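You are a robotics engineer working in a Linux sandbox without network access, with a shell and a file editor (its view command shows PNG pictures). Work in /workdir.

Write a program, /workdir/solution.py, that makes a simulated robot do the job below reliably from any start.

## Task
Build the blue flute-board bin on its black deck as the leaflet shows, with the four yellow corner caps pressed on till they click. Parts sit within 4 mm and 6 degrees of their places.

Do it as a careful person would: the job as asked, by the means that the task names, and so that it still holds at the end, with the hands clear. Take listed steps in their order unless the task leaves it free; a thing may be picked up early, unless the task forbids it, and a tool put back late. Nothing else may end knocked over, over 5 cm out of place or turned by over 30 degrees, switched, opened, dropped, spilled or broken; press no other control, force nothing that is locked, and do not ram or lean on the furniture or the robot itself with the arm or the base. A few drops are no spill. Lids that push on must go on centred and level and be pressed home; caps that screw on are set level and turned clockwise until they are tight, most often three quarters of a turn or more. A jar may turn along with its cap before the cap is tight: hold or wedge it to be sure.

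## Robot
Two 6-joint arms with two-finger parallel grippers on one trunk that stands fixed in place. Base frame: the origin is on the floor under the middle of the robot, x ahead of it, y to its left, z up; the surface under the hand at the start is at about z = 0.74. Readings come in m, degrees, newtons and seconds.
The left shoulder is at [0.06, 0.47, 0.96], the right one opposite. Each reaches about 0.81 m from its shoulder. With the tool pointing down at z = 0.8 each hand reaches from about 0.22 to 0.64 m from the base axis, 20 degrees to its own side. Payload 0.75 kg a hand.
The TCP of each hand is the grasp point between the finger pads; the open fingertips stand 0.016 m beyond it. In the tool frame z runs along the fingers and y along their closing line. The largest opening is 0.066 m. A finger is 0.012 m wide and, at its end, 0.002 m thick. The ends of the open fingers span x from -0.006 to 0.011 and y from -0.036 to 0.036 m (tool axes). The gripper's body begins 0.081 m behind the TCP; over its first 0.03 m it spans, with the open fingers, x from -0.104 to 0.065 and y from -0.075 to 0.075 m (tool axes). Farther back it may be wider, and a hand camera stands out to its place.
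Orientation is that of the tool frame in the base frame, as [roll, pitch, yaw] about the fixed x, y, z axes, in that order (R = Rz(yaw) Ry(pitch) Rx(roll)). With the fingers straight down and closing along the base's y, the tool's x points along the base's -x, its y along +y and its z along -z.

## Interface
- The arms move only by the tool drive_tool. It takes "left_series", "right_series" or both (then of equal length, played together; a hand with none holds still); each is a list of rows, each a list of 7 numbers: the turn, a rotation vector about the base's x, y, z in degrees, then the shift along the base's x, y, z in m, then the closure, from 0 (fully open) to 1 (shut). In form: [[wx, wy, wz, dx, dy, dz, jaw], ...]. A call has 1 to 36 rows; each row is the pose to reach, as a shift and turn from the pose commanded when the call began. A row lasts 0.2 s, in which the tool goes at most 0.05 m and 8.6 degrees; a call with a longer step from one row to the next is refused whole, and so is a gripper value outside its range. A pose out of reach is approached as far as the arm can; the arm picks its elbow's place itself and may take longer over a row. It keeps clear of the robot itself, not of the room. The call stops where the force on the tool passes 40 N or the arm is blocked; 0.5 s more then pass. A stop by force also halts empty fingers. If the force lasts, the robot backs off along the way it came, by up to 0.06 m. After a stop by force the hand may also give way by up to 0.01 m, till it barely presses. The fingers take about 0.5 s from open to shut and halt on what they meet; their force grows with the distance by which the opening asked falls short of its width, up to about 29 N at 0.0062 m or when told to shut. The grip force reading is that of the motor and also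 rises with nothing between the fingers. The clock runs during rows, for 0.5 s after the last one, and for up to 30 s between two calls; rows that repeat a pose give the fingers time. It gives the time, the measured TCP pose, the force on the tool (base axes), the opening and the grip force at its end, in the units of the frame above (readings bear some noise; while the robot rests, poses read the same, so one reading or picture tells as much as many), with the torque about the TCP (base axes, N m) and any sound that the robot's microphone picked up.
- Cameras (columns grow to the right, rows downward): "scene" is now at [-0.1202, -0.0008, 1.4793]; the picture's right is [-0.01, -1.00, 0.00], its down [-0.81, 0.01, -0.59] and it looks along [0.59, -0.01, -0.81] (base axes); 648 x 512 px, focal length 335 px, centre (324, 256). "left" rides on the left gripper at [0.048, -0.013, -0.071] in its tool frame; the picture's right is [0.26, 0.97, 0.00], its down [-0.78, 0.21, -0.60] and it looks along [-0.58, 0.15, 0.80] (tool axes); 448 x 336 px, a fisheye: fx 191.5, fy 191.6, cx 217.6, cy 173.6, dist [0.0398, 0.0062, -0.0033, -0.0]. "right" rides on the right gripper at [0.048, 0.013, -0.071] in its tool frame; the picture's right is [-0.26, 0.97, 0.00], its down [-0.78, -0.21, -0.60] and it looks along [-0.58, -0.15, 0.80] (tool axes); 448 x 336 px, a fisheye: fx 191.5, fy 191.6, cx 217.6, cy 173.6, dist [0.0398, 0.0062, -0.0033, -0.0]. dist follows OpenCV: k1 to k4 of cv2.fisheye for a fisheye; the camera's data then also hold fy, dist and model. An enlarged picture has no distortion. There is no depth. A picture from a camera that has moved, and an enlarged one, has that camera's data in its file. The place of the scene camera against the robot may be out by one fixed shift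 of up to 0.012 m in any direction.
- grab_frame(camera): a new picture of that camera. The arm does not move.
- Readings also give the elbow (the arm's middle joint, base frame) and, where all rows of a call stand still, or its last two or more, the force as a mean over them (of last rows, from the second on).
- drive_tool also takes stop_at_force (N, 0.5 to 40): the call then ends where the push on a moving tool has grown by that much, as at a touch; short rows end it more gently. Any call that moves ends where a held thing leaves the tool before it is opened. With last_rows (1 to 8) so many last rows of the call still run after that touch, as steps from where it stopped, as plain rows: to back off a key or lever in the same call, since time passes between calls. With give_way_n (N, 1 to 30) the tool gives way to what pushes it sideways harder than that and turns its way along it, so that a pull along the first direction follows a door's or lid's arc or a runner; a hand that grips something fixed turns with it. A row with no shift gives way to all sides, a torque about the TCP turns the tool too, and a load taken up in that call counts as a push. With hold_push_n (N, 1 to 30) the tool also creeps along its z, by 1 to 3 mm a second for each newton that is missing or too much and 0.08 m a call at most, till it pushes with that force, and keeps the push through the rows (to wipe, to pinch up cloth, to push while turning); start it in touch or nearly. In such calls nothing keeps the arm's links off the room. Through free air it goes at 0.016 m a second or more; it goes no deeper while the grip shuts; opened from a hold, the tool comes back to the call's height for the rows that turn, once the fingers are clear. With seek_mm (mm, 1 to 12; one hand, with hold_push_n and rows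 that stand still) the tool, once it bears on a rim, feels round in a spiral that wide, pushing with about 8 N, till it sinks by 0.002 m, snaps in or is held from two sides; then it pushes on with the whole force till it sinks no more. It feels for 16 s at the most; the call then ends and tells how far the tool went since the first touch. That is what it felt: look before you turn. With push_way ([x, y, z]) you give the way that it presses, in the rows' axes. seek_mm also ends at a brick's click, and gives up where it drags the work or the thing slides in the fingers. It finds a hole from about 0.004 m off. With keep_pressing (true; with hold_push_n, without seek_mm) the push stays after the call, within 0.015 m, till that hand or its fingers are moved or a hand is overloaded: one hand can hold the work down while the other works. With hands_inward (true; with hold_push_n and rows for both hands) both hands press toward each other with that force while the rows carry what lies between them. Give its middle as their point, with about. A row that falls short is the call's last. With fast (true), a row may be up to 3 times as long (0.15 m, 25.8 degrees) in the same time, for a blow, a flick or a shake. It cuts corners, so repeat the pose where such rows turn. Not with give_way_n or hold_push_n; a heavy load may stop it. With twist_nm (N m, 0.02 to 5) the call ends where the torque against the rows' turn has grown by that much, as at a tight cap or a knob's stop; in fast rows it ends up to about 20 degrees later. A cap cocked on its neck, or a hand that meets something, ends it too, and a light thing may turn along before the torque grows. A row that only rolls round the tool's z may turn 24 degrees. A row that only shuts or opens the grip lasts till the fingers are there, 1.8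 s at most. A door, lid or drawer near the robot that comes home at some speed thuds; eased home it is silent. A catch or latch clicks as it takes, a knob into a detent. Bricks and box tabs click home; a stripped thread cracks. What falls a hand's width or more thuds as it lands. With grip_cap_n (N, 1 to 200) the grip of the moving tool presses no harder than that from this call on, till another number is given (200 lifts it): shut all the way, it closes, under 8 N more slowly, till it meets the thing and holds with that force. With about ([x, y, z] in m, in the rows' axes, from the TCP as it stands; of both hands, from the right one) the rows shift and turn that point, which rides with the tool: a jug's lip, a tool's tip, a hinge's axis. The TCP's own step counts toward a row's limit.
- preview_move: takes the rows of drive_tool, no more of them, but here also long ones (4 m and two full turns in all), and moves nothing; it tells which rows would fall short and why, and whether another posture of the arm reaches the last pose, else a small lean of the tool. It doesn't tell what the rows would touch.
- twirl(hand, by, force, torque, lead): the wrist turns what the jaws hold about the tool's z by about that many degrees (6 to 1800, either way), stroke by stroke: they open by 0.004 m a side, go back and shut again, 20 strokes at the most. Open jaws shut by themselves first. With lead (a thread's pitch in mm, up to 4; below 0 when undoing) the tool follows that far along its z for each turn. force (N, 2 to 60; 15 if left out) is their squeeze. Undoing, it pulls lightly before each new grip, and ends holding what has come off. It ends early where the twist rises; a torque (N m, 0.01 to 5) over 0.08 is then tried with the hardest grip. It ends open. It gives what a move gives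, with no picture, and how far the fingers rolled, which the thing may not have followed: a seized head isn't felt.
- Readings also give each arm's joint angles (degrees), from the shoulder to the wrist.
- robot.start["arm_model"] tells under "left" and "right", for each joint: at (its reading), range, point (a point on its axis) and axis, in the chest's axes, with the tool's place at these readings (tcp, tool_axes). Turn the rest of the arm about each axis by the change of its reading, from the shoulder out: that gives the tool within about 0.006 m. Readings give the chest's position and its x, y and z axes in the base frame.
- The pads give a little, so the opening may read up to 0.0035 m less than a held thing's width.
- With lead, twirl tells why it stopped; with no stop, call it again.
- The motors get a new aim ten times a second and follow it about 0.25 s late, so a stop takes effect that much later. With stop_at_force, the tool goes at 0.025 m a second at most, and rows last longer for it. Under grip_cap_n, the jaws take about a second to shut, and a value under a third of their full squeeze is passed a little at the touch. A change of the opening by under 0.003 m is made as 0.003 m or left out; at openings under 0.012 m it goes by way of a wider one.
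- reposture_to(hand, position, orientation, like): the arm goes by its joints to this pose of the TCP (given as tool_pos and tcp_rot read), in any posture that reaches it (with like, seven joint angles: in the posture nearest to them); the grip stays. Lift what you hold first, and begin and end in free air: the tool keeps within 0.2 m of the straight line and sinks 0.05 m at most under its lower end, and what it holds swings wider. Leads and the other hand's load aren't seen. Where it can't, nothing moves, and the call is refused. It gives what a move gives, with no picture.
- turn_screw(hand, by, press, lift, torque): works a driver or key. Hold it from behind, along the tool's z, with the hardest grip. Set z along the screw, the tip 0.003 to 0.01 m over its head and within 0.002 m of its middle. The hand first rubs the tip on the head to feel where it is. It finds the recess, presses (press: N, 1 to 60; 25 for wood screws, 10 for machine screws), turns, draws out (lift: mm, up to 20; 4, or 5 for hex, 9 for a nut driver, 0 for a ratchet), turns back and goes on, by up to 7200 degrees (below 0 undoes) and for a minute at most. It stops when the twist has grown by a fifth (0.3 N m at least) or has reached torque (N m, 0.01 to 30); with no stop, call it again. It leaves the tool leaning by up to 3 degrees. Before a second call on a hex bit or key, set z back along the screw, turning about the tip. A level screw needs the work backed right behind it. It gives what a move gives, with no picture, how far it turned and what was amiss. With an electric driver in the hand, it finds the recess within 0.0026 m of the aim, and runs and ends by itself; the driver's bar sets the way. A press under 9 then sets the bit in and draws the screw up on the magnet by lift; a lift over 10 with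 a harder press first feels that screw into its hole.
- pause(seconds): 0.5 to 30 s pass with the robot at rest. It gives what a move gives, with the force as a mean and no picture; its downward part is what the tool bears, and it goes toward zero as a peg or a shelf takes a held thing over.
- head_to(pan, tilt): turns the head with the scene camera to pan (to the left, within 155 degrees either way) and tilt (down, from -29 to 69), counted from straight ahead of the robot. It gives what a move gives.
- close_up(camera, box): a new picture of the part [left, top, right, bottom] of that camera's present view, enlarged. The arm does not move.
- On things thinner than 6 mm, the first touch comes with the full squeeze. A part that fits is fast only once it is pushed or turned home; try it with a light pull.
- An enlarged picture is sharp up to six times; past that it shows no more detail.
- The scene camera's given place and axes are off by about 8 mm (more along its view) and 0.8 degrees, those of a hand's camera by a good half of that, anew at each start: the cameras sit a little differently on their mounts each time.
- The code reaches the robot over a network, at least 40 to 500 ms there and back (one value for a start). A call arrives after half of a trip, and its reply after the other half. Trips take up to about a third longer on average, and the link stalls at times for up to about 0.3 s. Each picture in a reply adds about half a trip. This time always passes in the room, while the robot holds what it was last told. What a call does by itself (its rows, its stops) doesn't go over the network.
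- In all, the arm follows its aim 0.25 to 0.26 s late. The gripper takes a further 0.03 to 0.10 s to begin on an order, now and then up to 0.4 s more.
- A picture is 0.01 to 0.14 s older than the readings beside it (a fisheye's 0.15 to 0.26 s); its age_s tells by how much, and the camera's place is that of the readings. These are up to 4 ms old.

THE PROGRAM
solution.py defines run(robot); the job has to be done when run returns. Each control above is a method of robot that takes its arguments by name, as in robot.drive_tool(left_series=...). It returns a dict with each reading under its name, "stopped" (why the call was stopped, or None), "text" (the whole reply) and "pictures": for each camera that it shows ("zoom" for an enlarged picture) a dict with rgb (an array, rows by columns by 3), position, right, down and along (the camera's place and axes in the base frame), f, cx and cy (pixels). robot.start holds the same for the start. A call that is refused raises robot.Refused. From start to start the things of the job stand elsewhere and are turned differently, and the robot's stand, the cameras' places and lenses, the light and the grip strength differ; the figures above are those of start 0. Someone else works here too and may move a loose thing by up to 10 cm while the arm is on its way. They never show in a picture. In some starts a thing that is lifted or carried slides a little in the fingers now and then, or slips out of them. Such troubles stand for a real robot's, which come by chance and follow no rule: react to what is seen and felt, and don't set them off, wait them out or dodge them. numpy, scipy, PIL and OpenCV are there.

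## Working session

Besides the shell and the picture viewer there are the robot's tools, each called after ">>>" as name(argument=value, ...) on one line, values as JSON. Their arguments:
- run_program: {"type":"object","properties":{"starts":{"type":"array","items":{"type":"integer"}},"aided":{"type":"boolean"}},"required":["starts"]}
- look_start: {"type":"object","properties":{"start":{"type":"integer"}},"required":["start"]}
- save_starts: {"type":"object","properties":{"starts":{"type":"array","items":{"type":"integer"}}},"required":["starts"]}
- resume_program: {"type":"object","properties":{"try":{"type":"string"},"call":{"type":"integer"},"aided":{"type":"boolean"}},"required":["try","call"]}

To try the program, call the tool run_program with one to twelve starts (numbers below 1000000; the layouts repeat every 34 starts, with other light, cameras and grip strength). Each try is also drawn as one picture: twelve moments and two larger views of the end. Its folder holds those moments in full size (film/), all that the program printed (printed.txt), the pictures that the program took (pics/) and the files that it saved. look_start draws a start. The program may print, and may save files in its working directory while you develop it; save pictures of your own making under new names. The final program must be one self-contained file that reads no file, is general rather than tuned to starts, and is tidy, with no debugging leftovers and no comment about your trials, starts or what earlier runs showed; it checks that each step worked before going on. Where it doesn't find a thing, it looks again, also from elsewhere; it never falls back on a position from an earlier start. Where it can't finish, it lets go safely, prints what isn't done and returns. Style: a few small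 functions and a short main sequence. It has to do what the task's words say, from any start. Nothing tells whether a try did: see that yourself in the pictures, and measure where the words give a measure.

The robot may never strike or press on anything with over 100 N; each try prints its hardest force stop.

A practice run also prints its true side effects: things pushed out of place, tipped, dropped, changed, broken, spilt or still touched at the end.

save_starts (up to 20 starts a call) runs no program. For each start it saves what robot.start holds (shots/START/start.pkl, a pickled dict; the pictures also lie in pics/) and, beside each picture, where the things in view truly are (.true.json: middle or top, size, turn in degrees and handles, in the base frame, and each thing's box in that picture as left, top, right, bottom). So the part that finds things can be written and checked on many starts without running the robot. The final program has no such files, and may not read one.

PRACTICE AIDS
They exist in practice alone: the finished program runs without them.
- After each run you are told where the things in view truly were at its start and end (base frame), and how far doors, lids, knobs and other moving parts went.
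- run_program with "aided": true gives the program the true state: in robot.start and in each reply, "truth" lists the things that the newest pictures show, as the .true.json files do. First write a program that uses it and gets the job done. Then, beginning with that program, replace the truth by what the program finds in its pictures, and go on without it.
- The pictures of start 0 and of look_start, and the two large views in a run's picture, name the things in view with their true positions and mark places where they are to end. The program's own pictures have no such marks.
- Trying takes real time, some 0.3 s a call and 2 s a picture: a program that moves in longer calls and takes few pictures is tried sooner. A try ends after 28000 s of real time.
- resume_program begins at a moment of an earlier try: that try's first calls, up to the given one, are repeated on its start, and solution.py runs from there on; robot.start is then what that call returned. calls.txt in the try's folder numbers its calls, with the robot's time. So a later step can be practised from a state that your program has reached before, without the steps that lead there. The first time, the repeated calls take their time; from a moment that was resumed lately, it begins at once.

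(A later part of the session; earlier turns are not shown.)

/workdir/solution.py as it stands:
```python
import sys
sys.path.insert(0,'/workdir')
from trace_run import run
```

View /workdir/v/m.png

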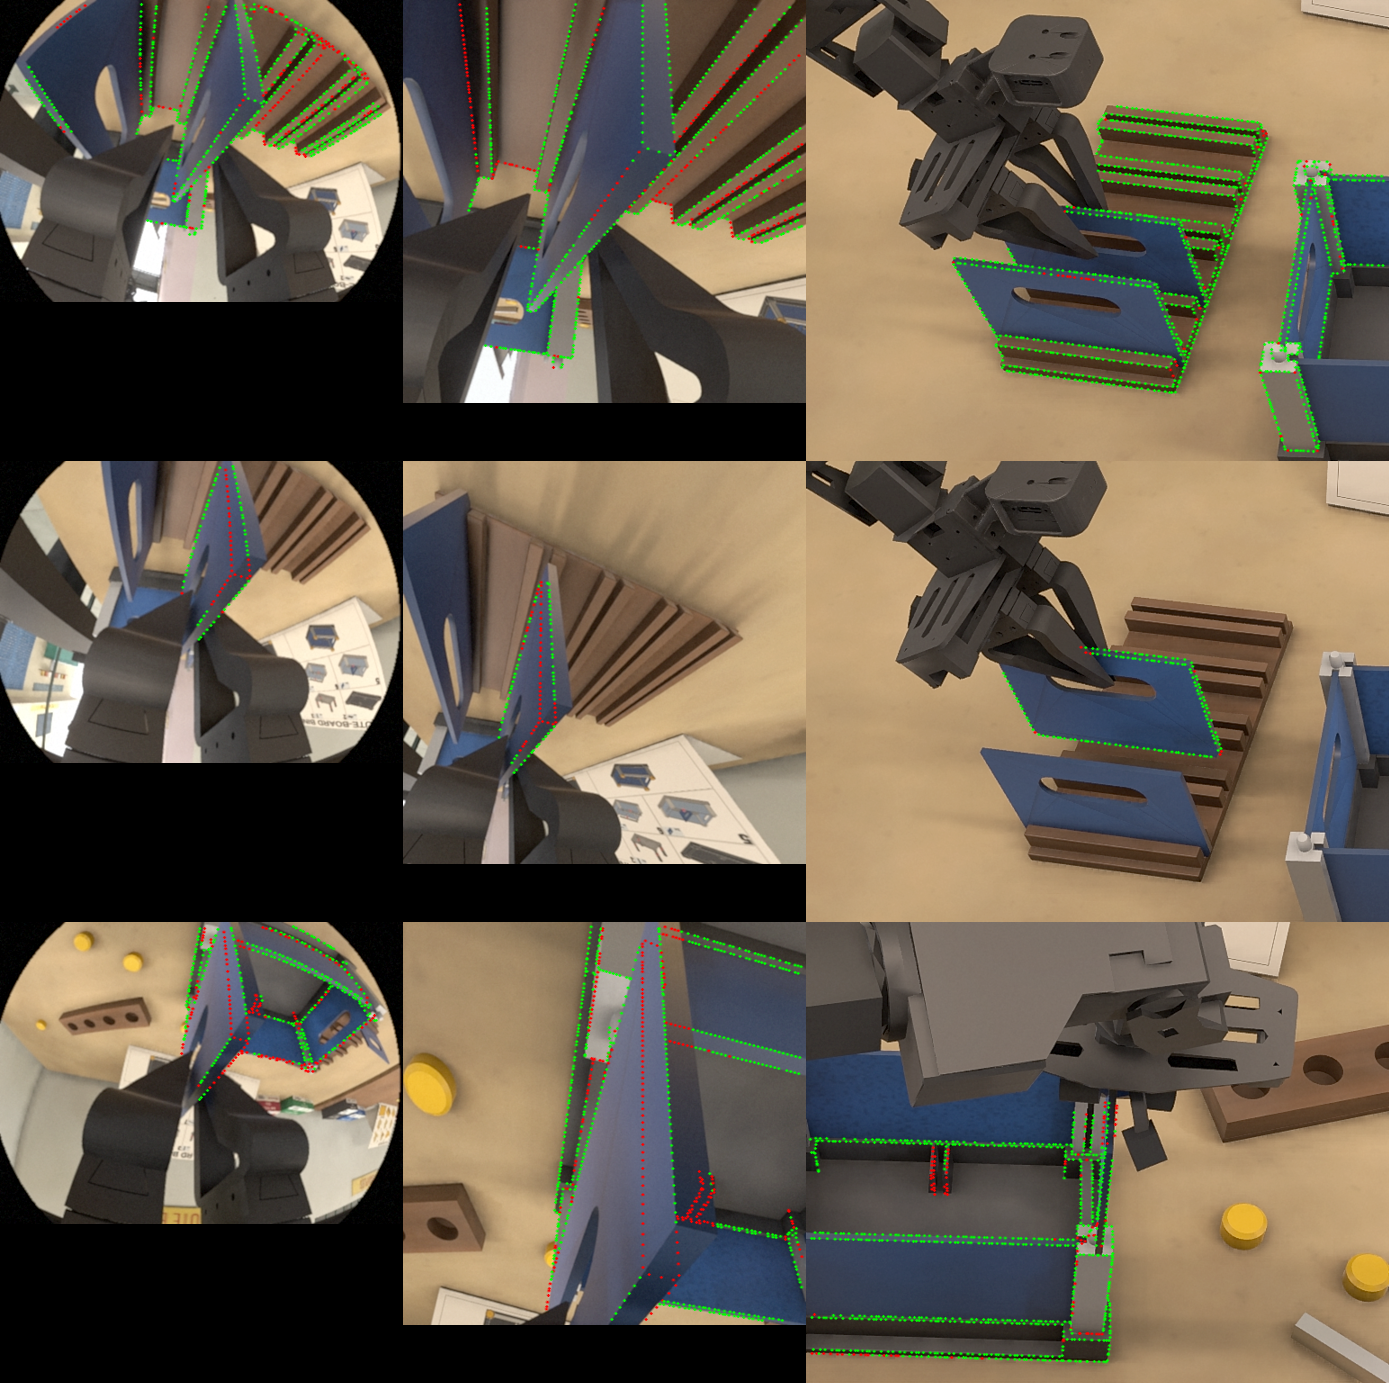

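```bash
cd /workdir; ls; wc -l src/*.py; cat build.sh res.sh; cat src/d_parts.py
```

```text
__pycache__
an1.py
an2.py
an3.py
an4.py
an5.py
an6.py
an7.py
bench.py
build.sh
cal1.py
cal2.py
cal3.py
collect.py
dbg.py
dev.py
dimfit.py
e1.py
ed.py
ex1.py
ex2.py
exp1.py
kin0.py
lay.py
lg.sh
meas.py
mont.py
off.py
ov.py
pics
plot.py
rackfit.py
res.sh
runs
sh1.py
shk.py
shots
sl.py
sl2.py
sol.py
solution.py
src
st.py
standfit.py
start0
t1.py
t10.py
t11.py
t12.py
t13.py
t14.py
t15.py
t16.py
t17.py
t2.py
t3.py
t4.py
t5.py
t6.py
t7.py
t8.py
t9.py
topview.py
trace_run.py
v
vis0.py
xp.py
  207 src/a_geometry.py
  206 src/b_vision.py
  236 src/c_arms.py
   65 src/d_parts.py
   36 src/e_maps.py
  165 src/f_survey.py
  189 src/g_planning.py
  249 src/h_handling.py
   92 src/i_main.py
 1445 total
cat src/*.py > sol.py
#!/bin/sh
if [ -n "$1" ]; then printf "import sys\nsys.path.insert(0,'/workdir')\nimport trace_run\ndef run(robot): trace_run.run(robot,resume=('$1',$2))\n" > solution.py
else printf "import sys\nsys.path.insert(0,'/workdir')\nfrom trace_run import run\n" > solution.py; fi


# ---------------------------------------------------------------- the parts

def grasps(heights, headings, leans, offsets=(0,), aside=0):
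    """Poses of the tool on a part, each with what it costs: the first height, lean and offset are best."""
    return [(spin(z=towards) @ shift(offset, aside, height) @ grip_pose(0, lean),
             abs(height - heights[0]) / 8 + abs(lean - leans[0]) / 15 + abs(offset - offsets[0]) / 30)
            for height, towards, lean, offset in itertools.product(heights, headings, leans, offsets)]


def pinches(*arguments):
    """Grasps that place the very ends of the fingers, for a part that is low or narrow."""
    return [(shift(z=3 * abs(grasp[2, 0])) @ grasp @ shift(-2.5, 0, -10), cost) for grasp, cost in grasps(*arguments)]


class Kind:
    """A kind of thing. `width` is what the jaws close on, `holds` are for carrying it and `handles` for dragging
    the deck by it, `gates` are the heights over its seat where it enters something, and `twins` how many of its turns are alike."""

    def __init__(self, name, shape, colour, width=0.0, holds=(), handles=(), gates=(), twins=1, tilts=(0,)):
        self.name, self.shape, self.colour, self.width = name, shape, colour, width
        self.holds, self.handles, self.gates, self.tilts = holds, handles, gates, tilts
        self.twins = spin(z=np.arange(twins) * 360 / twins)
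        self.foot = shape.corners[shape.corners[:, 2] < 1]


ALONG, ACROSS, TILTS = (0, 180), (90, 270), (0, 6, -6, 12, -12, 18, -18, 26, -26)
SILLS = [grasp for side in (1, -1) for grasp in grasps([27], ALONG, (10, 30, 45), (-50,), 70 * side)
         + grasps([27], ACROSS, (10, 30, 45), (-25,), 100 * side)]
DECK = Kind('deck', deck_shape(), 'black', 7.7, handles=SILLS, twins=2)
STAND = Kind('stand', Shape([box((-110, 110), (-30, 30), (0, 24))]), 'brown')
RACK = Kind('rack', rack_shape(), 'brown')
POST = Kind('post', post_shape(), 'grey', 20, pinches([81, 97], ALONG + ACROSS, (10, 0, 20, 30, 45, 60, 70)),
            pinches([88], ALONG + ACROSS, (10, 40)), gates=[23])
LONG_WALL = Kind('long wall', wall_shape(189, 87), 'blue', 4, grasps([72], ALONG, (10, 0, 20, 30), (0, -20, -40)),
                 grasps([81], ALONG, (10, 30), (-35,)), gates=[90], twins=2, tilts=TILTS)
SHORT_WALL = Kind('short wall', wall_shape(129, 89.5), 'blue', 4, grasps([75], ALONG, (10, 0, 20, 30), (0, -15)),
                  grasps([84], ALONG, (10, 30), (-10,)), gates=[90], twins=2, tilts=TILTS)
DIVIDER = Kind('divider', SHORT_WALL.shape, 'blue', 4, SHORT_WALL.holds, gates=[110, 22], twins=2, tilts=TILTS)
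CHANNEL = Kind('channel', channel_shape(), 'grey', 12,
               pinches([9], ALONG, (10, 0, 20, 30, 40, -15), (-10, 10, -35)), gates=[16], twins=2, tilts=TILTS)
CAP = Kind('cap', Shape([lathe([(15, 0), (15, 13), (12, 16)], 32)], step=1), 'yellow', 30,
           pinches([9], range(0, 360, 30), (10, 0, 20, 30, 40, 48, -12, -25)), gates=[9], twins=12)

CORNERS = shift([-100, 100, 100, -100], [-70, -70, 70, 70]) @ spin(z=[0, 90, 180, 270])
STEPS = [(POST, CORNERS @ shift(z=5.9)),
         (LONG_WALL, shift(0, [-70, 70], 28)),
         (SHORT_WALL, shift([-100, 100], 0, 28) @ spin(z=90)),
         (DIVIDER, shift([0], 0, 5.9) @ spin(z=90)),
         (CHANNEL, shift(0, [-70, 70], 102)),
         (CAP, CORNERS @ shift(z=117.9))]
LOADS = {STAND: [(POST, shift(x, 0, 6)) for x in (-82.5, -27.5, 27.5, 82.5)],
         RACK: list(zip([DIVIDER, SHORT_WALL, SHORT_WALL, LONG_WALL, LONG_WALL], shift(0, range(-100, 101, 50), 8)))}
COUNTS = {RACK: 1, DECK: 1, STAND: 1, CAP: 4, CHANNEL: 2}


class Thing(Body):
    def __init__(self, kind, local=None, parent=None):
        super().__init__(kind.name, kind.shape, kind.colour, local, parent)
        self.kind, self.seat = kind, None


def corners_of(*bodies):
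    return np.vstack([apply(body.T, body.shape.corners) for body in bodies])
```

```bash
cd /workdir; cat src/h_handling.py src/i_main.py
```

```text
# ---------------------------------------------------------------- handling

HAND_DOUBT, FIRST_DOUBT, MOUNT_DOUBT = (3, 3, 3, 1, 1, 1), (15, 15, 12, 4, 4, 4), (4, 4, 8, 0.5, 0.5, 0.5)
HELD_DOUBT, SEATED_DOUBT = (3, 0.7, 3, 0.8, 3, 0.8), (0.2, 0.2, 0.3, 0.5, 0.5, 0.3)
SEEN, WELL_SEEN = 0.42, 0.6


def calibrate(arm):
    """Finds how the hand's camera sits from the fingers in its picture, over a background that shows them."""
    nominal = arm.camera.local
    arm.anchor()
    for step in (0, 50, 50, 50):
        arm.move(shift(y=step * np.sign(arm.shoulder[1])) @ arm.hand.T)
        matches = arm.rig.fit([arm.rig.picture(arm.camera)], arm.fingers, {arm.camera: MOUNT_DOUBT}, 12)
        if all(share(matches, finger) > 0.5 for finger in arm.fingers):
            return
        arm.camera.local = nominal


def get_bearings(arm):
    """Finds where the hand truly is from all that its camera sees; returns the picture."""
    rig = arm.rig
    picture, lying, tried = rig.picture(arm.camera), [thing for thing in rig.things if not rig.holder(thing)], []
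    for arm.hand.local in (arm.hand.local, arm.reading):
        matches = [rig.fit([picture], lying, {arm.hand: FIRST_DOUBT}, reach) for reach in (30, 10)][-1]
        tried.append((share(matches, *lying), len(tried), arm.hand.local))
    rig.accept({arm.hand: max(tried)[2]})
    return picture


def between_jaws(T):
    """What the shut jaws leave of a small pose in the tool's axes: a slide and a turn along their faces."""
    return pose(T[:3, 3] * [1, 0, 1], turn_between(np.eye(4), T) * [0, 1, 0])


def find_ends(rig, pictures, part, slides):
    """A long part that has slid lengthwise still lies on its old edges, so these slides are tried; gives how far it is."""
    here, tried = part.local, []
    doubt = np.r_[0.3 + np.ptp(slides[:, :3, 3], axis=0) / len(slides) / 2, 0.1, 0.1, 0.1]
    for slide in (np.eye(4), *slides):
        part.local = here @ slide
        hits, count = rig.fit(pictures, [part], {part: doubt})[part]
        tried.append((2 * hits - count * (1 if tried else 0.9), -len(tried), part.local))
    _, number, best = max(tried)
    part.local = best if number else here
    return norm((part.local - here)[:3, 3])


def look(arm, groups, spots, reach=0, others=(), also=()):
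    """Measures the hand, what it holds and some groups of things in close views of the spots; each group must show."""
    rig, bodies = arm.rig, [*itertools.chain(*groups), *others]
    pictures = [rig.picture(arm.camera), rig.picture(arm.camera, spots), rig.picture(rig.scene, spots)]
    posts = [post for post in rig.seated(POST) if post in bodies]
    rig.accept({arm.grip: between_jaws(arm.grip.local), **{post: post.seat for post in posts}})
    free = {arm.hand: HAND_DOUBT, arm.grip: HELD_DOUBT, **doubts(rig, bodies), **dict.fromkeys(posts, SEATED_DOUBT), **dict(also)}
    if reach > 4 and bodies[0].kind is POST and rig.holder(bodies[0]):
        find_ends(rig, pictures[:2], bodies[0], shift(z=range(-36, 0, 4)))
    best = before = {body: body.local for body in free}
    best_share = SEEN
    for wide, more in ((reach, 1), (10, 2), (25, 4)):
        matches = rig.fit(pictures, bodies, {body: [d * more if d >= 1 else d for d in free[body]] for body in free}, wide)
        least = min(share(matches, *group) for group in groups)
        if least > best_share:
            best, best_share = {body: body.local for body in free}, least + 0.1
        rig.accept(before)
        if least > WELL_SEEN:
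            break
    rig.accept(best)
    if best is before:
        raise Trouble(f'the {min(groups, key=lambda group: share(matches, *group))[0].name} is not where it was')
    if reach > 4 and bodies[0].kind is CHANNEL and find_ends(rig, pictures, bodies[0], shift(range(-90, 91, 15))) > 10:
        raise Trouble('the channel has slid')


def travel(arm, T):
    """Goes up, across and down, so that the fingers and what they hold clear everything."""
    if norm(arm.clear(arm.hand.T) - arm.hand.T) > 3:
        arm.move(arm.clear(arm.hand.T))
    arm.anchor()
    arm.follow(arm.swing(arm.clear(T)))
    arm.move(T)


def park(arm):
    side = np.sign(arm.shoulder[1])
    rest = placed(grip_pose(-20 * side), (250, 400 * side, 1130))
    if norm(rest - arm.hand.T) > 20:
        travel(arm, rest)


def look_around(rig):
    """Seeks the things that are missing with the hands' cameras, from one place after another."""
    for (x, y, towards), arm in itertools.product([(330, 220, -100), (480, 260, -45), (310, 420, -70)], rig.arms[::-1]):
        if missing(rig) and not rig.on(arm.grip):
            side = np.sign(arm.shoulder[1])
            arm.open_to(OPENING)
            travel(arm, placed(grip_pose(towards * side), (x, y * side, 980)))
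            find_missing(rig, TopView([get_bearings(arm)]))
            park(arm)


def grip(arm, part, grasp, tilt=0):
    """Comes down on a part, looking again as it nears, and shuts the fingers on it.

    Where the arm is too short to come straight, it comes with a tilt and tips the part toward itself on its foot.
    """
    rig, approach = arm.rig, tilted(grasp, tilt, grasp[2, 3])
    rig.failed.append(Way(arm, part, grasp, None, 0))
    group = rig.on(rig.deck) if part.rides_on(rig.deck) else [part]
    near = [thing for thing in rig.things if thing not in group and norm((thing.T - part.T)[:2, 3]) < 250]
    spots = apply(part.T @ grasp, box((-45, 45), (-30, 30), (-15, 45)))
    arm.open_to(part.kind.width + 20)
    travel(arm, arm.clear(shift(z=60) @ part.T @ approach))
    get_bearings(arm)
    look(arm, [group], spots, 8, near)
    for height in (30, 0):
        arm.settle(shift(z=height) @ part.T @ approach, 1.5)
        look(arm, [group], spots, 5 * (height > 0), near)
    arm.settle(part.T @ tilted(grasp, tilt * HAND / (HAND + grasp[2, 3]), 0), 1)
    arm.open_to(0)
    arm.grip.local = np.eye(4)
    if abs(arm.opening - part.kind.width + 1) > 2.5:
        raise Trouble(f'the {part.name} is not between the fingers')


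def let_go(arm, kind):
    arm.open_to(kind.width + 18)
    arm.move(shift(z=40) @ arm.hand.T, 12)


def carry_to(arm, part, T):
    """Where the hand must be for the part to be at T."""
    return T @ inv(part.T) @ arm.hand.T


def take(way):
    """Grips a part and draws it up. A loose one that is not found is forgotten, so that it is sought anew."""
    arm, part = way.arm, way.part
    try:
        grip(arm, part, way.grasp, way.tilt)
    except Trouble:
        if not part.parent:
            arm.rig.things.remove(part)
        raise
    part.parent, part.seat, part.local = arm.grip, None, between_jaws(inv(arm.hand.T) @ part.T @ way.grasp) @ inv(way.grasp)
    arm.move(carry_to(arm, part, part.T @ shift(z=45)), 8)
    look(arm, [[part]], corners_of(part), 6)


def lay_down(arm, part, spot):
    travel(arm, carry_to(arm, part, spot @ shift(z=40)))
    get_bearings(arm)
    arm.move(carry_to(arm, part, spot @ shift(z=8)), 4, free=False)
    arm.move(carry_to(arm, part, spot @ shift(z=-6)), 2, free=False)
    part.parent, part.local = None, spot
    let_go(arm, part.kind)


def place_of(rig, seat):
    """Where a seat on the deck is, shifted as the tops of the posts beside it lean."""
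    beside = [post for post in rig.seated(POST) if norm((post.seat - seat)[:2, 3]) < 110]
    leans = [(post.local - post.seat)[:2] @ [0, 0, 112, 1] for post in beside]
    return rig.deck.T @ shift(*np.mean(leans or [(0, 0)], 0)) @ seat


def over(arm, part, seat, height):
    return carry_to(arm, part, place_of(arm.rig, seat) @ shift(z=height))


def offset(arm, part, seat, reach=0):
    """How far each corner of a held part's foot is from where it belongs, in the seat's axes."""
    rig, foot = arm.rig, part.kind.foot
    spots = np.vstack([apply(part.T, foot), apply(rig.deck.T @ seat @ shift(z=part.kind.gates[0]), foot)])
    look(arm, [[part], rig.on(rig.deck)], spots, reach)
    return apply(inv(place_of(rig, seat)) @ part.T, foot) - foot


def lower(arm, part, seat, gate):
    """Lowers a part into a gate, sliding off an end that catches; tells whether it has entered."""
    arm.move(over(arm, part, seat, max(gate - 8, 2)), 2, free=False)
    heights = offset(arm, part, seat)[:, 2]
    if heights.min() + 3 < gate - 3 < heights.max():
        aside = -4 * np.sign(part.kind.foot[heights.argmax(), 0]) * part.T[:3, 0] * [1, 1, 0]
        arm.move(shift(*aside) @ arm.hand.T, 1, free=False)
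        arm.move(shift(z=-8) @ arm.hand.T, 2, free=False)
        heights = offset(arm, part, seat)[:, 2]
    return heights.max() < gate - 3


def engage(arm, part, seat, gate):
    """Lines a held part up just above a gate, by sight, till it enters."""
    for attempt in range(10):
        arm.move(over(arm, part, seat, gate + 20), 15)
        arm.move(over(arm, part, seat, gate + 4), 2)
        if abs(offset(arm, part, seat)[:, :2]).max() < 0.8 + 0.15 * attempt and lower(arm, part, seat, gate):
            return
    raise Trouble(f'the {part.name} does not enter its seat')


def push_home(arm, part, seat):
    """Slides an entered part down and presses till it is seen to be home or, if it is a cap, till it clicks."""
    if (inv(arm.rig.deck.T @ seat) @ part.T)[2, 3] > 8:
        arm.move(over(arm, part, seat, 3), 5, free=False)
    for force in (10, 15, 20, 26, 32):
        arm.press(force)
        if arm.rig.clicked if part.kind is CAP else offset(arm, part, seat, 4)[:, 2].max() < 2:
            return
    raise Trouble(f'the {part.name} does not go home')


def check_seated(arm, part):
    """Measures a part that has been let go in its seat; one that stands off it counts as not set."""
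    rig, corners = arm.rig, part.shape.corners
    look(arm, [[part], [t for t in rig.on(rig.deck) if t is not part]], corners_of(part), also={part: (1.5, 1.5, 3, 1, 1, 1)})
    misses = apply(part.local, corners) - apply(part.seat, corners)
    if max(*abs(misses[:, 2]), norm(misses.mean(0))) > 3 and part.kind is not CAP:
        part.seat = None
        raise Trouble(f'the {part.name} stands off its seat')
    part.local = part.seat


def insert(arm, part, seat):
    rig = arm.rig
    travel(arm, arm.clear(over(arm, part, seat, part.kind.gates[0] + 35)))
    get_bearings(arm)
    offset(arm, part, seat, 8)
    rig.clicked = False
    for gate in part.kind.gates:
        engage(arm, part, seat, gate)
    push_home(arm, part, seat)
    part.parent, part.local, part.seat = rig.deck, seat, seat
    let_go(arm, part.kind)
    check_seated(arm, part)


def drag(way, path):
    """Slides the deck along a path by one of its handles."""
    arm, deck = way.arm, way.arm.rig.deck
    grip(arm, way.part, way.grasp)
    held = inv(deck.T) @ arm.hand.T
    joints = np.array([arm.joints, *(arm.joints_for(T @ held) for T in path[1:])])
    joints[1:-1] = (joints[:-2] + joints[1:-1] + joints[2:]) / 3
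    arm.follow([a + (b - a) * t for a, b in zip(joints, joints[1:]) for t in (1 / 3, 2 / 3, 1)], free=False)
    arm.press(5)
    T = arm.hand.T @ inv(held)
    deck.local = on_table(*T[:2, 3], heading(T[:3, 0]))
    let_go(arm, way.part.kind)


# ---------------------------------------------------------------- the job

def open_seats(rig):
    """The kind of part that is next, and its seats that are still empty."""
    for kind, seats in STEPS:
        seats = [seat for seat in seats if all(norm((seat - part.seat)[:3, 3]) > 4 for part in rig.seated(kind))]
        if seats:
            return kind, seats
    return None, []


def put_away(rig, kinds):
    """Lays down what the hands hold of these kinds."""
    for part in [part for part in rig.things if rig.holder(part) and part.kind in kinds]:
        rig.holder(part).grip.local = np.eye(4)
        way = way_aside(rig, part, rig.deck.T[None])
        if way:
            lay_down(way.arm, part, way.seat)
            take_stock(rig)


def advance(rig, kind, seats):
    """Sets one part, or moves the deck or a small part in its way so that one can be set."""
    put_away(rig, (CHANNEL, CAP))
    ways = ways_to(rig, kind, seats)
    if not ways:
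        look_around(rig)
        raise Trouble(f'no {kind.name} can be taken')
    way, cost = best_way(rig, ways, rig.deck.T)
    handle, path = best_drag(rig, ways) if not way or cost > min(way.cost for way in ways) + 1.5 else (None, None)
    if not handle:
        if not rig.holder(way.part):
            take(way)
        return insert(way.arm, way.part, way.seat)
    for part in in_the_way(rig, path):
        aside = way_aside(rig, part, path)
        if aside and not rig.on(aside.arm.grip):
            take(aside)
            return lay_down(aside.arm, part, aside.seat)
    return drag(handle, path)


def back_off(rig):
    """After trouble, each hand keeps a part that it still holds and opens on anything else."""
    for arm in rig.arms:
        for part in rig.on(arm.grip):
            if arm.opening < part.kind.width - 3:
                rig.things.remove(part)
        if not rig.on(arm.grip):
            arm.open_to(arm.opening + 15 * (arm.closure == 1))


def take_stock(rig):
    first = rig.floor is None
    for arm in rig.arms:
        park(arm)
    survey(rig)
    if first:
        look_around(rig)
    return open_seats(rig)


def give_up(rig):
    """Sets down what the hands hold, takes them clear and tells what is left to do."""
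    with suppress(Trouble, rig.robot.Refused):
        put_away(rig, [kind for kind, _ in STEPS])
        for arm in rig.arms:
            park(arm)
    left = [f'{len(seats) - len(rig.seated(kind))} {kind.name}' for kind, seats in STEPS if len(seats) > len(rig.seated(kind))]
    print('Not finished. Still to be set:', ', '.join(left))


def run(robot):
    rig, troubles = Rig(robot), 0
    for arm in rig.arms:
        calibrate(arm)
    for _ in range(80):
        try:
            kind, seats = take_stock(rig)
            if not seats:
                return print('The bin is built.')
            advance(rig, kind, seats)
            troubles, rig.failed = 0, []
        except (Trouble, robot.Refused) as trouble:
            print('Trouble:', trouble)
            back_off(rig)
            troubles += 1
            if troubles == 5:
                break
    give_up(rig)
```

```bash
cd /workdir; cat src/a_geometry.py src/b_vision.py
```

```text
"""Builds the flute-board bin. Lengths are in millimetres and angles in degrees throughout."""
import itertools
from collections import namedtuple
from contextlib import suppress

import cv2
import numpy as np
from scipy.ndimage import maximum_filter1d
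from scipy.sparse import csr_matrix
from scipy.sparse.csgraph import dijkstra
from scipy.spatial import ConvexHull, cKDTree
from scipy.spatial.transform import Rotation

inv, norm = np.linalg.inv, np.linalg.norm
TABLE = 740.0


class Trouble(Exception):
    """A step has not worked."""


# ---------------------------------------------------------------- poses

def stack(*values):
    return np.stack(np.broadcast_arrays(*values), -1).astype(float)


def pose(place=(0, 0, 0), turn=(0, 0, 0)):
    """A 4x4 pose from a place and a rotation vector, or an array of them from arrays."""
    place, turn = np.broadcast_arrays(place, np.radians(turn))
    T = np.zeros((*place.shape[:-1], 4, 4))
    T[..., :3, :3] = Rotation.from_rotvec(turn.reshape(-1, 3).copy()).as_matrix().reshape(*turn.shape, 3)
    T[..., :3, 3], T[..., 3, 3] = place, 1
    return T


def shift(x=0.0, y=0.0, z=0.0):
    return pose(stack(x, y, z))


def spin(x=0.0, y=0.0, z=0.0):
    return pose(turn=stack(x, y, z))


def apply(T, points):
    return np.asarray(points, float) @ T[:3, :3].T + T[:3, 3]


def unit(vectors):
    return vectors / (norm(vectors, axis=-1, keepdims=True) + 1e-12)


def turn_between(A, B):
    """The rotation vector, in the base's axes, that takes pose A to pose B."""
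    return Rotation.from_matrix(B[:3, :3] @ A[:3, :3].T).as_rotvec(degrees=True)


def heading(vector):
    return np.degrees(np.arctan2(vector[..., 1], vector[..., 0]))


def arccos(value):
    return np.degrees(np.arccos(np.clip(value, -1, 1)))


def placed(T, place):
    """The pose T, moved to another place."""
    T = T.copy()
    T[..., :3, 3] = place
    return T


def on_table(x, y, yaw):
    return pose(stack(x, y, TABLE), stack(0, 0, yaw))


# ---------------------------------------------------------------- shapes

def box(x, y, z):
    return np.array(list(itertools.product(x, y, z)), float)


def lathe(profile, sides=20):
    angles = np.arange(sides) * 2 * np.pi / sides
    return np.array([[r * np.cos(a), r * np.sin(a), z] for r, z in profile for a in angles])


class Shape:
    """A union of convex pieces: `coloured` ones, `plain` ones that show only edges, and `bulk` that only hides things."""

    def __init__(self, coloured=(), plain=(), bulk=(), step=1.5):
        hulls = [ConvexHull(p) for p in [*coloured, *plain, *bulk]]
        self.planes = [np.unique(h.equations.round(6), axis=0) for h in hulls]
        self.pieces, self.coloured = [h.points for h in hulls], coloured
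        self.corners = np.vstack(self.pieces)
        self.middle = (self.corners.min(0) + self.corners.max(0)) / 2
        self.radius = norm(self.corners - self.middle, axis=1).max()
        rows = np.array([[*row, k] for k in range(len(hulls) - len(bulk)) for row in self.edge_samples(hulls[k], step)])
        rows = rows.reshape(-1, 14)
        for k, planes in enumerate(self.planes):
            for a, b in ((6, 9), (9, 6)):
                beside = rows[:, :3] + 0.2 * rows[:, a:a + 3] - 0.1 * rows[:, b:b + 3]
                rows = rows[((beside @ planes[:, :3].T + planes[:, 3]).max(1) > 0) | (rows[:, 13] == k)]
        self.points, self.tangents, self.face1, self.face2 = (rows[:, k:k + 3] for k in (0, 3, 6, 9))
        self.spacing, self.has_colour = rows[:, 12], rows[:, 13] < len(coloured)

    @staticmethod
    def edge_samples(hull, step):
        normals = hull.equations[:, :3]
        for i, j in np.ndindex(hull.neighbors.shape):
            other = hull.neighbors[i, j]
            if other > i and normals[i] @ normals[other] < 0.9999:
                a, b = hull.points[np.delete(hull.simplices[i], j)]
                count = max(1, round(norm(b - a) / step))
                for t in (np.arange(count) + 0.5) / count:
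                    yield [*(a + (b - a) * t), *unit(b - a), *normals[i], *normals[other], norm(b - a) / count]

    def hides(self, eye, points):
        """Which of the points the shape hides from the eye."""
        rays = points - eye
        length = norm(rays, axis=1)
        along = np.clip(rays @ (self.middle - eye) / length ** 2, 0, 1)
        near = np.flatnonzero(norm(eye + rays * along[:, None] - self.middle, axis=1) < self.radius)
        hidden = np.zeros(len(points), bool)
        for planes in self.planes if len(near) else ():
            slope = planes[:, :3] @ rays[near].T + 1e-9
            cut = -(planes[:, :3] @ eye + planes[:, 3] + 0.05)[:, None] / slope
            enter, leave = np.where(slope < 0, cut, 0).max(0), np.where(slope > 0, cut, 1).min(0)
            hidden[near] |= enter < np.minimum(leave, 1 - 0.3 / length[near])
        return hidden

    def skin(self, step):
        """Points spread over the faces."""
        points = box(*(np.linspace(a, b, int((b - a) / step) + 2) for a, b in zip(self.corners.min(0), self.corners.max(0))))
        depth = np.min([(points @ planes[:, :3].T + planes[:, 3]).max(1) for planes in self.planes], 0)
        return np.vstack([self.corners, points[(depth < 0.5) & (depth > -step)]])


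def deck_shape():
    pieces = [box((-114.5, 114.5), (-84.5, 84.5), (0, 5.3))]
    for s in (1, -1):
        pieces += [box((-89.9, 89.9), (66.15 * s, 73.85 * s), (0, 27.5)),
                   box((96.15 * s, 103.85 * s), (-59.9, 59.9), (0, 27.5))]
    for sx, sy, s in itertools.product((1, -1), repeat=3):
        rim = ((-14.5, 14.5), (10.1 * s, 14.5 * s))
        pieces += [box(*sides, (0, 28)) + [100 * sx, 70 * sy, 0] for sides in (rim, rim[::-1])]
    clips = [box((3.6 * sx, 5.2 * sx), (39.4 * sy, 66.2 * sy), (0, 26)) for sx in (1, -1) for sy in (1, -1)]
    return Shape(pieces + clips)


def post_shape():
    """The grooves face +x and +y."""
    shaft = (22, 112)
    return Shape([box((-10, 4.7), (-10, 4.7), shaft), box((-10, 10), (-10, -2.35), shaft),
                  box((-10, -2.35), (-10, 10), shaft), box((2.35, 10), (2.35, 10), shaft),
                  box((-9.75, 9.75), (-9.75, 9.75), (0, 22)), lathe([(3.9, 112), (3.9, 118), (2.8, 121)])], step=1)


def wall_shape(length, height):
    end = length / 2
    return Shape([np.vstack([box((-end, end), (-2, 2), (3, height)), box((3 - end, end - 3), (-2, 2), (0,))])])


def channel_shape():
    """Its sides mirror what is round it."""
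    legs = [np.vstack([box((-89, 89), (2.3 * s, 6 * s), (3, 15)), box((-89, 89), (4.3 * s, 6 * s), (0,))]) for s in (1, -1)]
    return Shape([box((-89, 89), (-6, 6), (14, 16))], legs)


def rack_shape():
    ribs = [box((-59.7, 59.7), (y + 3 * s, y + 11.5 * s), (0, 22)) for y in range(-100, 101, 50) for s in (1, -1)]
    return Shape([box((-59.7, 59.7), (-117, 117), (0, 7)), *ribs])


def finger_shape(side):
    tip = np.vstack([box((-2.4, 7.4), (0.1, 1.8), (16.2,)), box((-19.1, 16.6), (4.75, 22.3), (-30,))])
    root = np.vstack([box((-19.5, 18), (4.5, 23), (-29,)), box((-27, 29), (4, 28), (-40, -54))])
    slide = box((-27, 22), (4, 28), (-54, -70))
    return Shape([tip * [1, side, 1]], bulk=[root * [1, side, 1], slide * [1, side, 1]], step=1)


FINGERS = [finger_shape(1), finger_shape(-1)]
GRIPPER = Shape(bulk=[box((-40, 28), (-78, 78), (-97, -68)), box((-45, 30), (-30, 30), (-215, -97)),
                      box((-128, -45), (-25, 25), (-136, -90))])
HAND_CAMERA = Shape(bulk=[box((-12, 12), (-12, 12), (-22, 0))])
PLATFORM = Shape(bulk=[box((-300, 160), (-620, 620), (810, 850))])
LINK = Shape(bulk=[box((-38, 38), (-38, 38), (-25, 325))])


class Body:
    """Something with a pose, which may ride on another body."""

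    def __init__(self, name, shape=None, colour=None, local=None, parent=None):
        self.name, self.shape, self.colour, self.parent = name, shape, colour, parent
        self.local = np.eye(4) if local is None else local

    @property
    def T(self):
        return self.parent.T @ self.local if self.parent else self.local

    def ride_on(self, parent):
        self.local = inv(parent.T) @ self.T if parent else self.T
        self.parent = parent

    def rides_on(self, other):
        return self is other or (self.parent is not None and self.parent.rides_on(other))



# ---------------------------------------------------------------- fitting shapes to pictures

ALIKE = ('black', 'grey', 'finger'), ('blue',), ('yellow',), ('brown',)
TABLE_COLOUR = np.array([180.0, 148.0, 104.0])


def ramp(value, zero, one):
    return np.clip((value - zero) / (one - zero), 0, 1)


def colour_masks(rgb):
    """How much each pixel of a picture, balanced on the table's colour, looks like each colour, from 0 to 1."""
    red, green, blue = cv2.split(cv2.GaussianBlur(rgb.astype(np.float32), (0, 0), 1) + 6)
    warmth, redness = np.log(red / blue), np.log(red / green)
    neutral, wood = ramp(warmth, 0.4, 0.25) * ramp(warmth, -0.5, -0.3), ramp(warmth, 0.35, 0.47) * ramp(warmth, 1.15, 0.95)
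    dark_wood = ramp(redness, 0.21, 0.27) * ramp(green, 110, 90)
    return {'black': neutral * ramp(green, 130, 100), 'grey': neutral * ramp(green, 45, 65),
            'blue': ramp(warmth, -0.2, -0.5), 'yellow': ramp(warmth, 0.95, 1.3), 'finger': ramp(cv2.max(red, blue), 76, 51),
            'brown': wood * dark_wood, 'table': wood * (1 - dark_wood) * ramp(green, 55, 75) * ramp(redness, 0.34, 0.28)}


class Camera(Body):
    def __init__(self, name, first, parent=None):
        axes = np.array([first['right'], first['down'], first['along']]).T
        super().__init__(name, local=pose(first['position'] * 1000, Rotation.from_matrix(axes).as_rotvec(degrees=True)))
        self.ride_on(parent)
        self.first = Picture(self, first)
        pixels = self.first.project(box(range(300, 640, 10), range(-500, 500, 10), (TABLE,)))
        colours = sample(self.first.rgb, pixels[None, self.first.shows(pixels)])[0].astype(float) + 6
        warm = colours[colours[:, 0] > 1.25 * colours[:, 2]]
        self.gains = TABLE_COLOUR / np.median(warm if len(warm) > 50 else [TABLE_COLOUR], axis=0)


class Picture:
    def __init__(self, camera, data):
        self.camera, self.rgb, self.dist = camera, data['rgb'], data.get('dist')
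        self.focal = np.array([data['f'], data.get('fy', data['f'])])
        self.centre = np.array([data['cx'], data['cy']]) - 0.5
        self.size = np.array(self.rgb.shape[1::-1])
        self.tones = cv2.GaussianBlur(10 * np.sqrt(self.rgb.astype(np.float32) + 4), (0, 0), 0.7)
        self.masks = {}

    def project(self, points):
        q = apply(inv(self.camera.T), points)
        if self.dist is None:
            return q[..., :2] / np.maximum(q[..., 2:], 1) * self.focal + self.centre
        angle = np.arctan2(norm(q[..., :2], axis=-1, keepdims=True), q[..., 2:])
        return unit(q[..., :2]) * angle * np.polyval([*self.dist[::-1], 1], angle ** 2) * self.focal + self.centre

    def shows(self, pixels):
        inside = ((pixels > 4) & (pixels < self.size - 5)).all(-1)
        return inside if self.dist is None else inside & (norm(pixels - self.centre, axis=-1) < 0.47 * self.size[0])

    def mask(self, colour):
        self.masks = self.masks or colour_masks(self.rgb * self.camera.gains)
        return self.masks[colour]


def sample(image, pixels, how=cv2.INTER_LINEAR):
    pixels = pixels.astype(np.float32)
    return cv2.remap(image, pixels[..., 0], pixels[..., 1], how, borderMode=cv2.BORDER_REPLICATE)


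def hidden_by(bodies, eye, points):
    hidden = np.zeros(len(points), bool)
    for body in bodies:
        back = inv(body.T)
        hidden[~hidden] = body.shape.hides(apply(back, eye), apply(back, points[~hidden]))
    return hidden


class Edges:
    """The edge samples of some bodies that a picture should show; with `outline`, only those against another colour."""

    def __init__(self, picture, bodies, solids, outline=False):
        self.picture, self.bodies = picture, bodies
        eye = picture.camera.T[:3, 3]
        rows = [self.facing(body, eye, outline) for body in bodies]
        owner = np.concatenate([np.full(len(r), k) for k, r in enumerate(rows)])
        points, tangents, outward = np.concatenate(rows).transpose(1, 0, 2)
        keep = ~hidden_by(solids, eye, points)
        for alike in ALIKE if outline else ():
            mine = keep & np.array([body.colour in alike for body in bodies])[owner]
            behind = eye + 4 * (points[mine] + 2 * outward[mine] - eye)
            keep[mine] = ~hidden_by([s for s in solids if s.colour in alike], eye, behind)
        pixels, keep = picture.project(points), np.flatnonzero(keep)
        keep = keep[np.unique(pixels[keep] // 4 @ [1, 1000], return_index=True)[1]]  # edges that coincide count once
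        self.owner, self.points, self.pixels = owner[keep], points[keep], pixels[keep]
        self.along = unit(self.drift(tangents[keep]))
        self.normals = self.along[:, ::-1] * [1, -1]
        scale = (self.drift(outward[keep]) * self.normals).sum(1)
        self.normals, self.scale = self.normals * np.sign(scale)[:, None], abs(scale)

    def facing(self, body, eye, outline):
        """Places, directions and outward normals of the samples on the body's near side, some pixels apart."""
        shape, T = body.shape, body.T
        sight = apply(inv(T), eye) - shape.points
        front1, front2 = (sight * shape.face1).sum(1) > 0, (sight * shape.face2).sum(1) > 0
        crease = front1 & ((shape.face1 * shape.face2).sum(1) < 0.9)
        pixels = self.picture.project(apply(T, shape.points))
        spacing = norm(self.picture.project(apply(T, shape.points + shape.tangents)) - pixels, axis=1) * shape.spacing
        sparse = np.arange(len(pixels)) * 0.618034 % 1 < spacing / 5
        outward = unit(np.cross(sight, shape.tangents))
        outward *= np.sign((outward * (shape.face1 + shape.face2)).sum(1))[:, None]
        rows = np.stack([apply(T, shape.points), shape.tangents @ T[:3, :3].T, outward @ T[:3, :3].T], 1)
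        wanted = (front1 ^ front2) & shape.has_colour if outline else (front1 ^ front2) | crease
        return rows[wanted & sparse & self.picture.shows(pixels)]

    def drift(self, directions):
        """Pixels moved for each millimetre."""
        return (self.picture.project(self.points + 0.01 * directions) - self.pixels) * 100

    def across(self, offsets):
        return self.pixels[:, None] + self.normals[:, None] * offsets[..., None]

    def colouring(self, spots):
        values = np.zeros(spots.shape[:2])
        for k in np.unique(self.owner):
            values[self.owner == k] = sample(self.picture.mask(self.bodies[k].colour), spots[self.owner == k])
        return values

    def colour_ends(self, reach):
        """Pixel offsets, up to `reach` millimetres away, at which each body's colour ends, and how clearly."""
        offsets = np.clip(reach * self.scale / 24, 0.5, 4)[:, None] * np.arange(-28, 29)
        total = np.cumsum(self.colouring(self.across(offsets)), 1)
        drop = (2 * total[:, 4:-4] - total[:, :-8] - total[:, 8:]) / 4
        found, strength = peaks(drop, (offsets[:, 4:-4] + offsets[:, 5:-3]) / 2)
        return found, ramp(strength, 0.2, 0.6)

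    def contrasts(self, reach):
        """Pixel offsets, up to `reach` millimetres away, at which the picture has an edge, and how clearly."""
        count = int(np.clip(2 * reach * np.median(self.scale), 8, 40))
        step = np.clip(reach * self.scale / count, 0.5, 3)[:, None]
        offsets = step * np.arange(-count, count + 1)
        spots = self.across(offsets)
        profile = sum(sample(self.picture.tones, spots + k * self.along[:, None], cv2.INTER_CUBIC) for k in (-2, 0, 2)) / 3
        found, strength = peaks(norm(profile[:, 2:] - profile[:, :-2], axis=2), offsets[:, 1:-1])
        return found, ramp(strength / np.tanh(0.8 * step), 4, 16) * (0.5 + 0.5 * self.colouring(self.across(found - 2)))

    def slopes(self, free):
        """How the samples move across their edges with the six pose numbers of each free body."""
        slope = np.stack([(self.drift(axis) * self.normals).sum(1) for axis in np.eye(3)], 1)
        columns = []
        for body in free:
            T = body.T
            sign = np.array([b.rides_on(body) for b in self.bodies], float) - self.picture.camera.rides_on(body)
            push = slope * sign[self.owner, None]
            columns += [push @ T[:3, :3], np.radians(np.cross(self.points - T[:3, 3], push)) @ T[:3, :3]]
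        return np.hstack(columns)


def peaks(values, offsets):
    """The offsets and heights of the four best peaks in each row."""
    crest = values * (values >= maximum_filter1d(values, 7))
    best = np.argsort(-crest[:, 1:-1] * (1.3 - abs(np.linspace(-1, 1, values.shape[1] - 2))))[:, :4] + 1
    before, top, after = (np.take_along_axis(values, best + k, 1) for k in (-1, 0, 1))
    fraction = np.clip((before - after) / np.minimum(before - 2 * top + after, -1e-6) / 2, -0.5, 0.5)
    return offsets[:, :1] + (best + fraction) * np.diff(offsets[:, :2]), np.take_along_axis(crest, best, 1)


def best_match(slopes, found, strength, blurs, now, starts):
    """Robust least squares from several starts, in units of the doubts; the best result and each sample's match."""
    x = starts
    for blur in blurs:
        misses = found - ((x - now) @ slopes.T)[..., None]
        match = strength / (1 + (misses / blur[..., None]) ** 2) ** 2
        pick = match.argmax(2)[..., None]
        miss, match = (np.take_along_axis(a, pick, 2)[..., 0] for a in (misses, match))
        best = (match.sum(1) - (x ** 2).sum(1)).argmax()
        weighted = slopes.T * (match / blur ** 2 / 4)[:, None]
        x = x + np.linalg.solve(weighted @ slopes + np.eye(len(now)), weighted @ miss[..., None] - x[..., None])[..., 0]
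    return x[best], (abs(miss[best]) < 0.8) & (match[best] > 0.08)


def fit(pictures, bodies, free, solids, reach=0):
    """Moves the free bodies till the edges of `bodies` lie on those in the pictures.

    `free` gives each one's doubt as six numbers (three shifts, three turns, in its own axes). With a `reach`,
    colours that far off are sought first. Returns for each body how many of its edge samples match, of how many.
    """
    first, doubts = [body.local for body in free], np.concatenate(list(free.values())).astype(float)
    x, hits, owner, random = np.zeros(len(doubts)), np.zeros(0), np.zeros(0), np.random.default_rng(0)
    by_colour = [(True, reach * part, 12) for part in (1, 0.6, 0.3) if reach]
    for outline, span, count in by_colour + [(False, 9, 16), (False, 9, 24), (False, 3, 12), (False, 0, 1)]:
        views = [edges for edges in (Edges(p, bodies, solids, outline) for p in pictures) if len(edges.owner)]
        if not views:
            continue
        columns = [(e.slopes(free) * doubts, e.scale, e.owner, *(e.colour_ends(span) if outline else e.contrasts(span)))
                   for e in views]
        slopes, scale, owner, found, strength = (np.concatenate(column) for column in zip(*columns))
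        widths = span * scale * np.linspace(1 if outline else 0.15, 1, count)[:, None]
        blurs = [np.hypot(part * widths, 2 if outline else 0.8) for part in (0.6, 0.4, 0.25, 0.12, 0.06, 0, 0)]
        coarse = slopes / (25 * scale[:, None] + 10)
        looseness = np.linalg.cholesky(inv(coarse.T @ coarse + np.eye(len(x))))
        starts = x + random.normal(size=(count, len(x))) @ looseness.T * np.linspace(0, 1.5, count)[:, None]
        x, hits = best_match(slopes, found, strength, blurs[:5] if outline else blurs, x, starts)
        for body, local, change in zip(free, first, (x * doubts).reshape(-1, 6)):
            body.local = local @ pose(change[:3], change[3:])
    return {body: (hits[owner == k].sum(), (owner == k).sum()) for k, body in enumerate(bodies)}


def share(matches, *bodies):
    hits, count = np.sum([matches[body] for body in bodies], 0)
    return hits / (count + 10)
```

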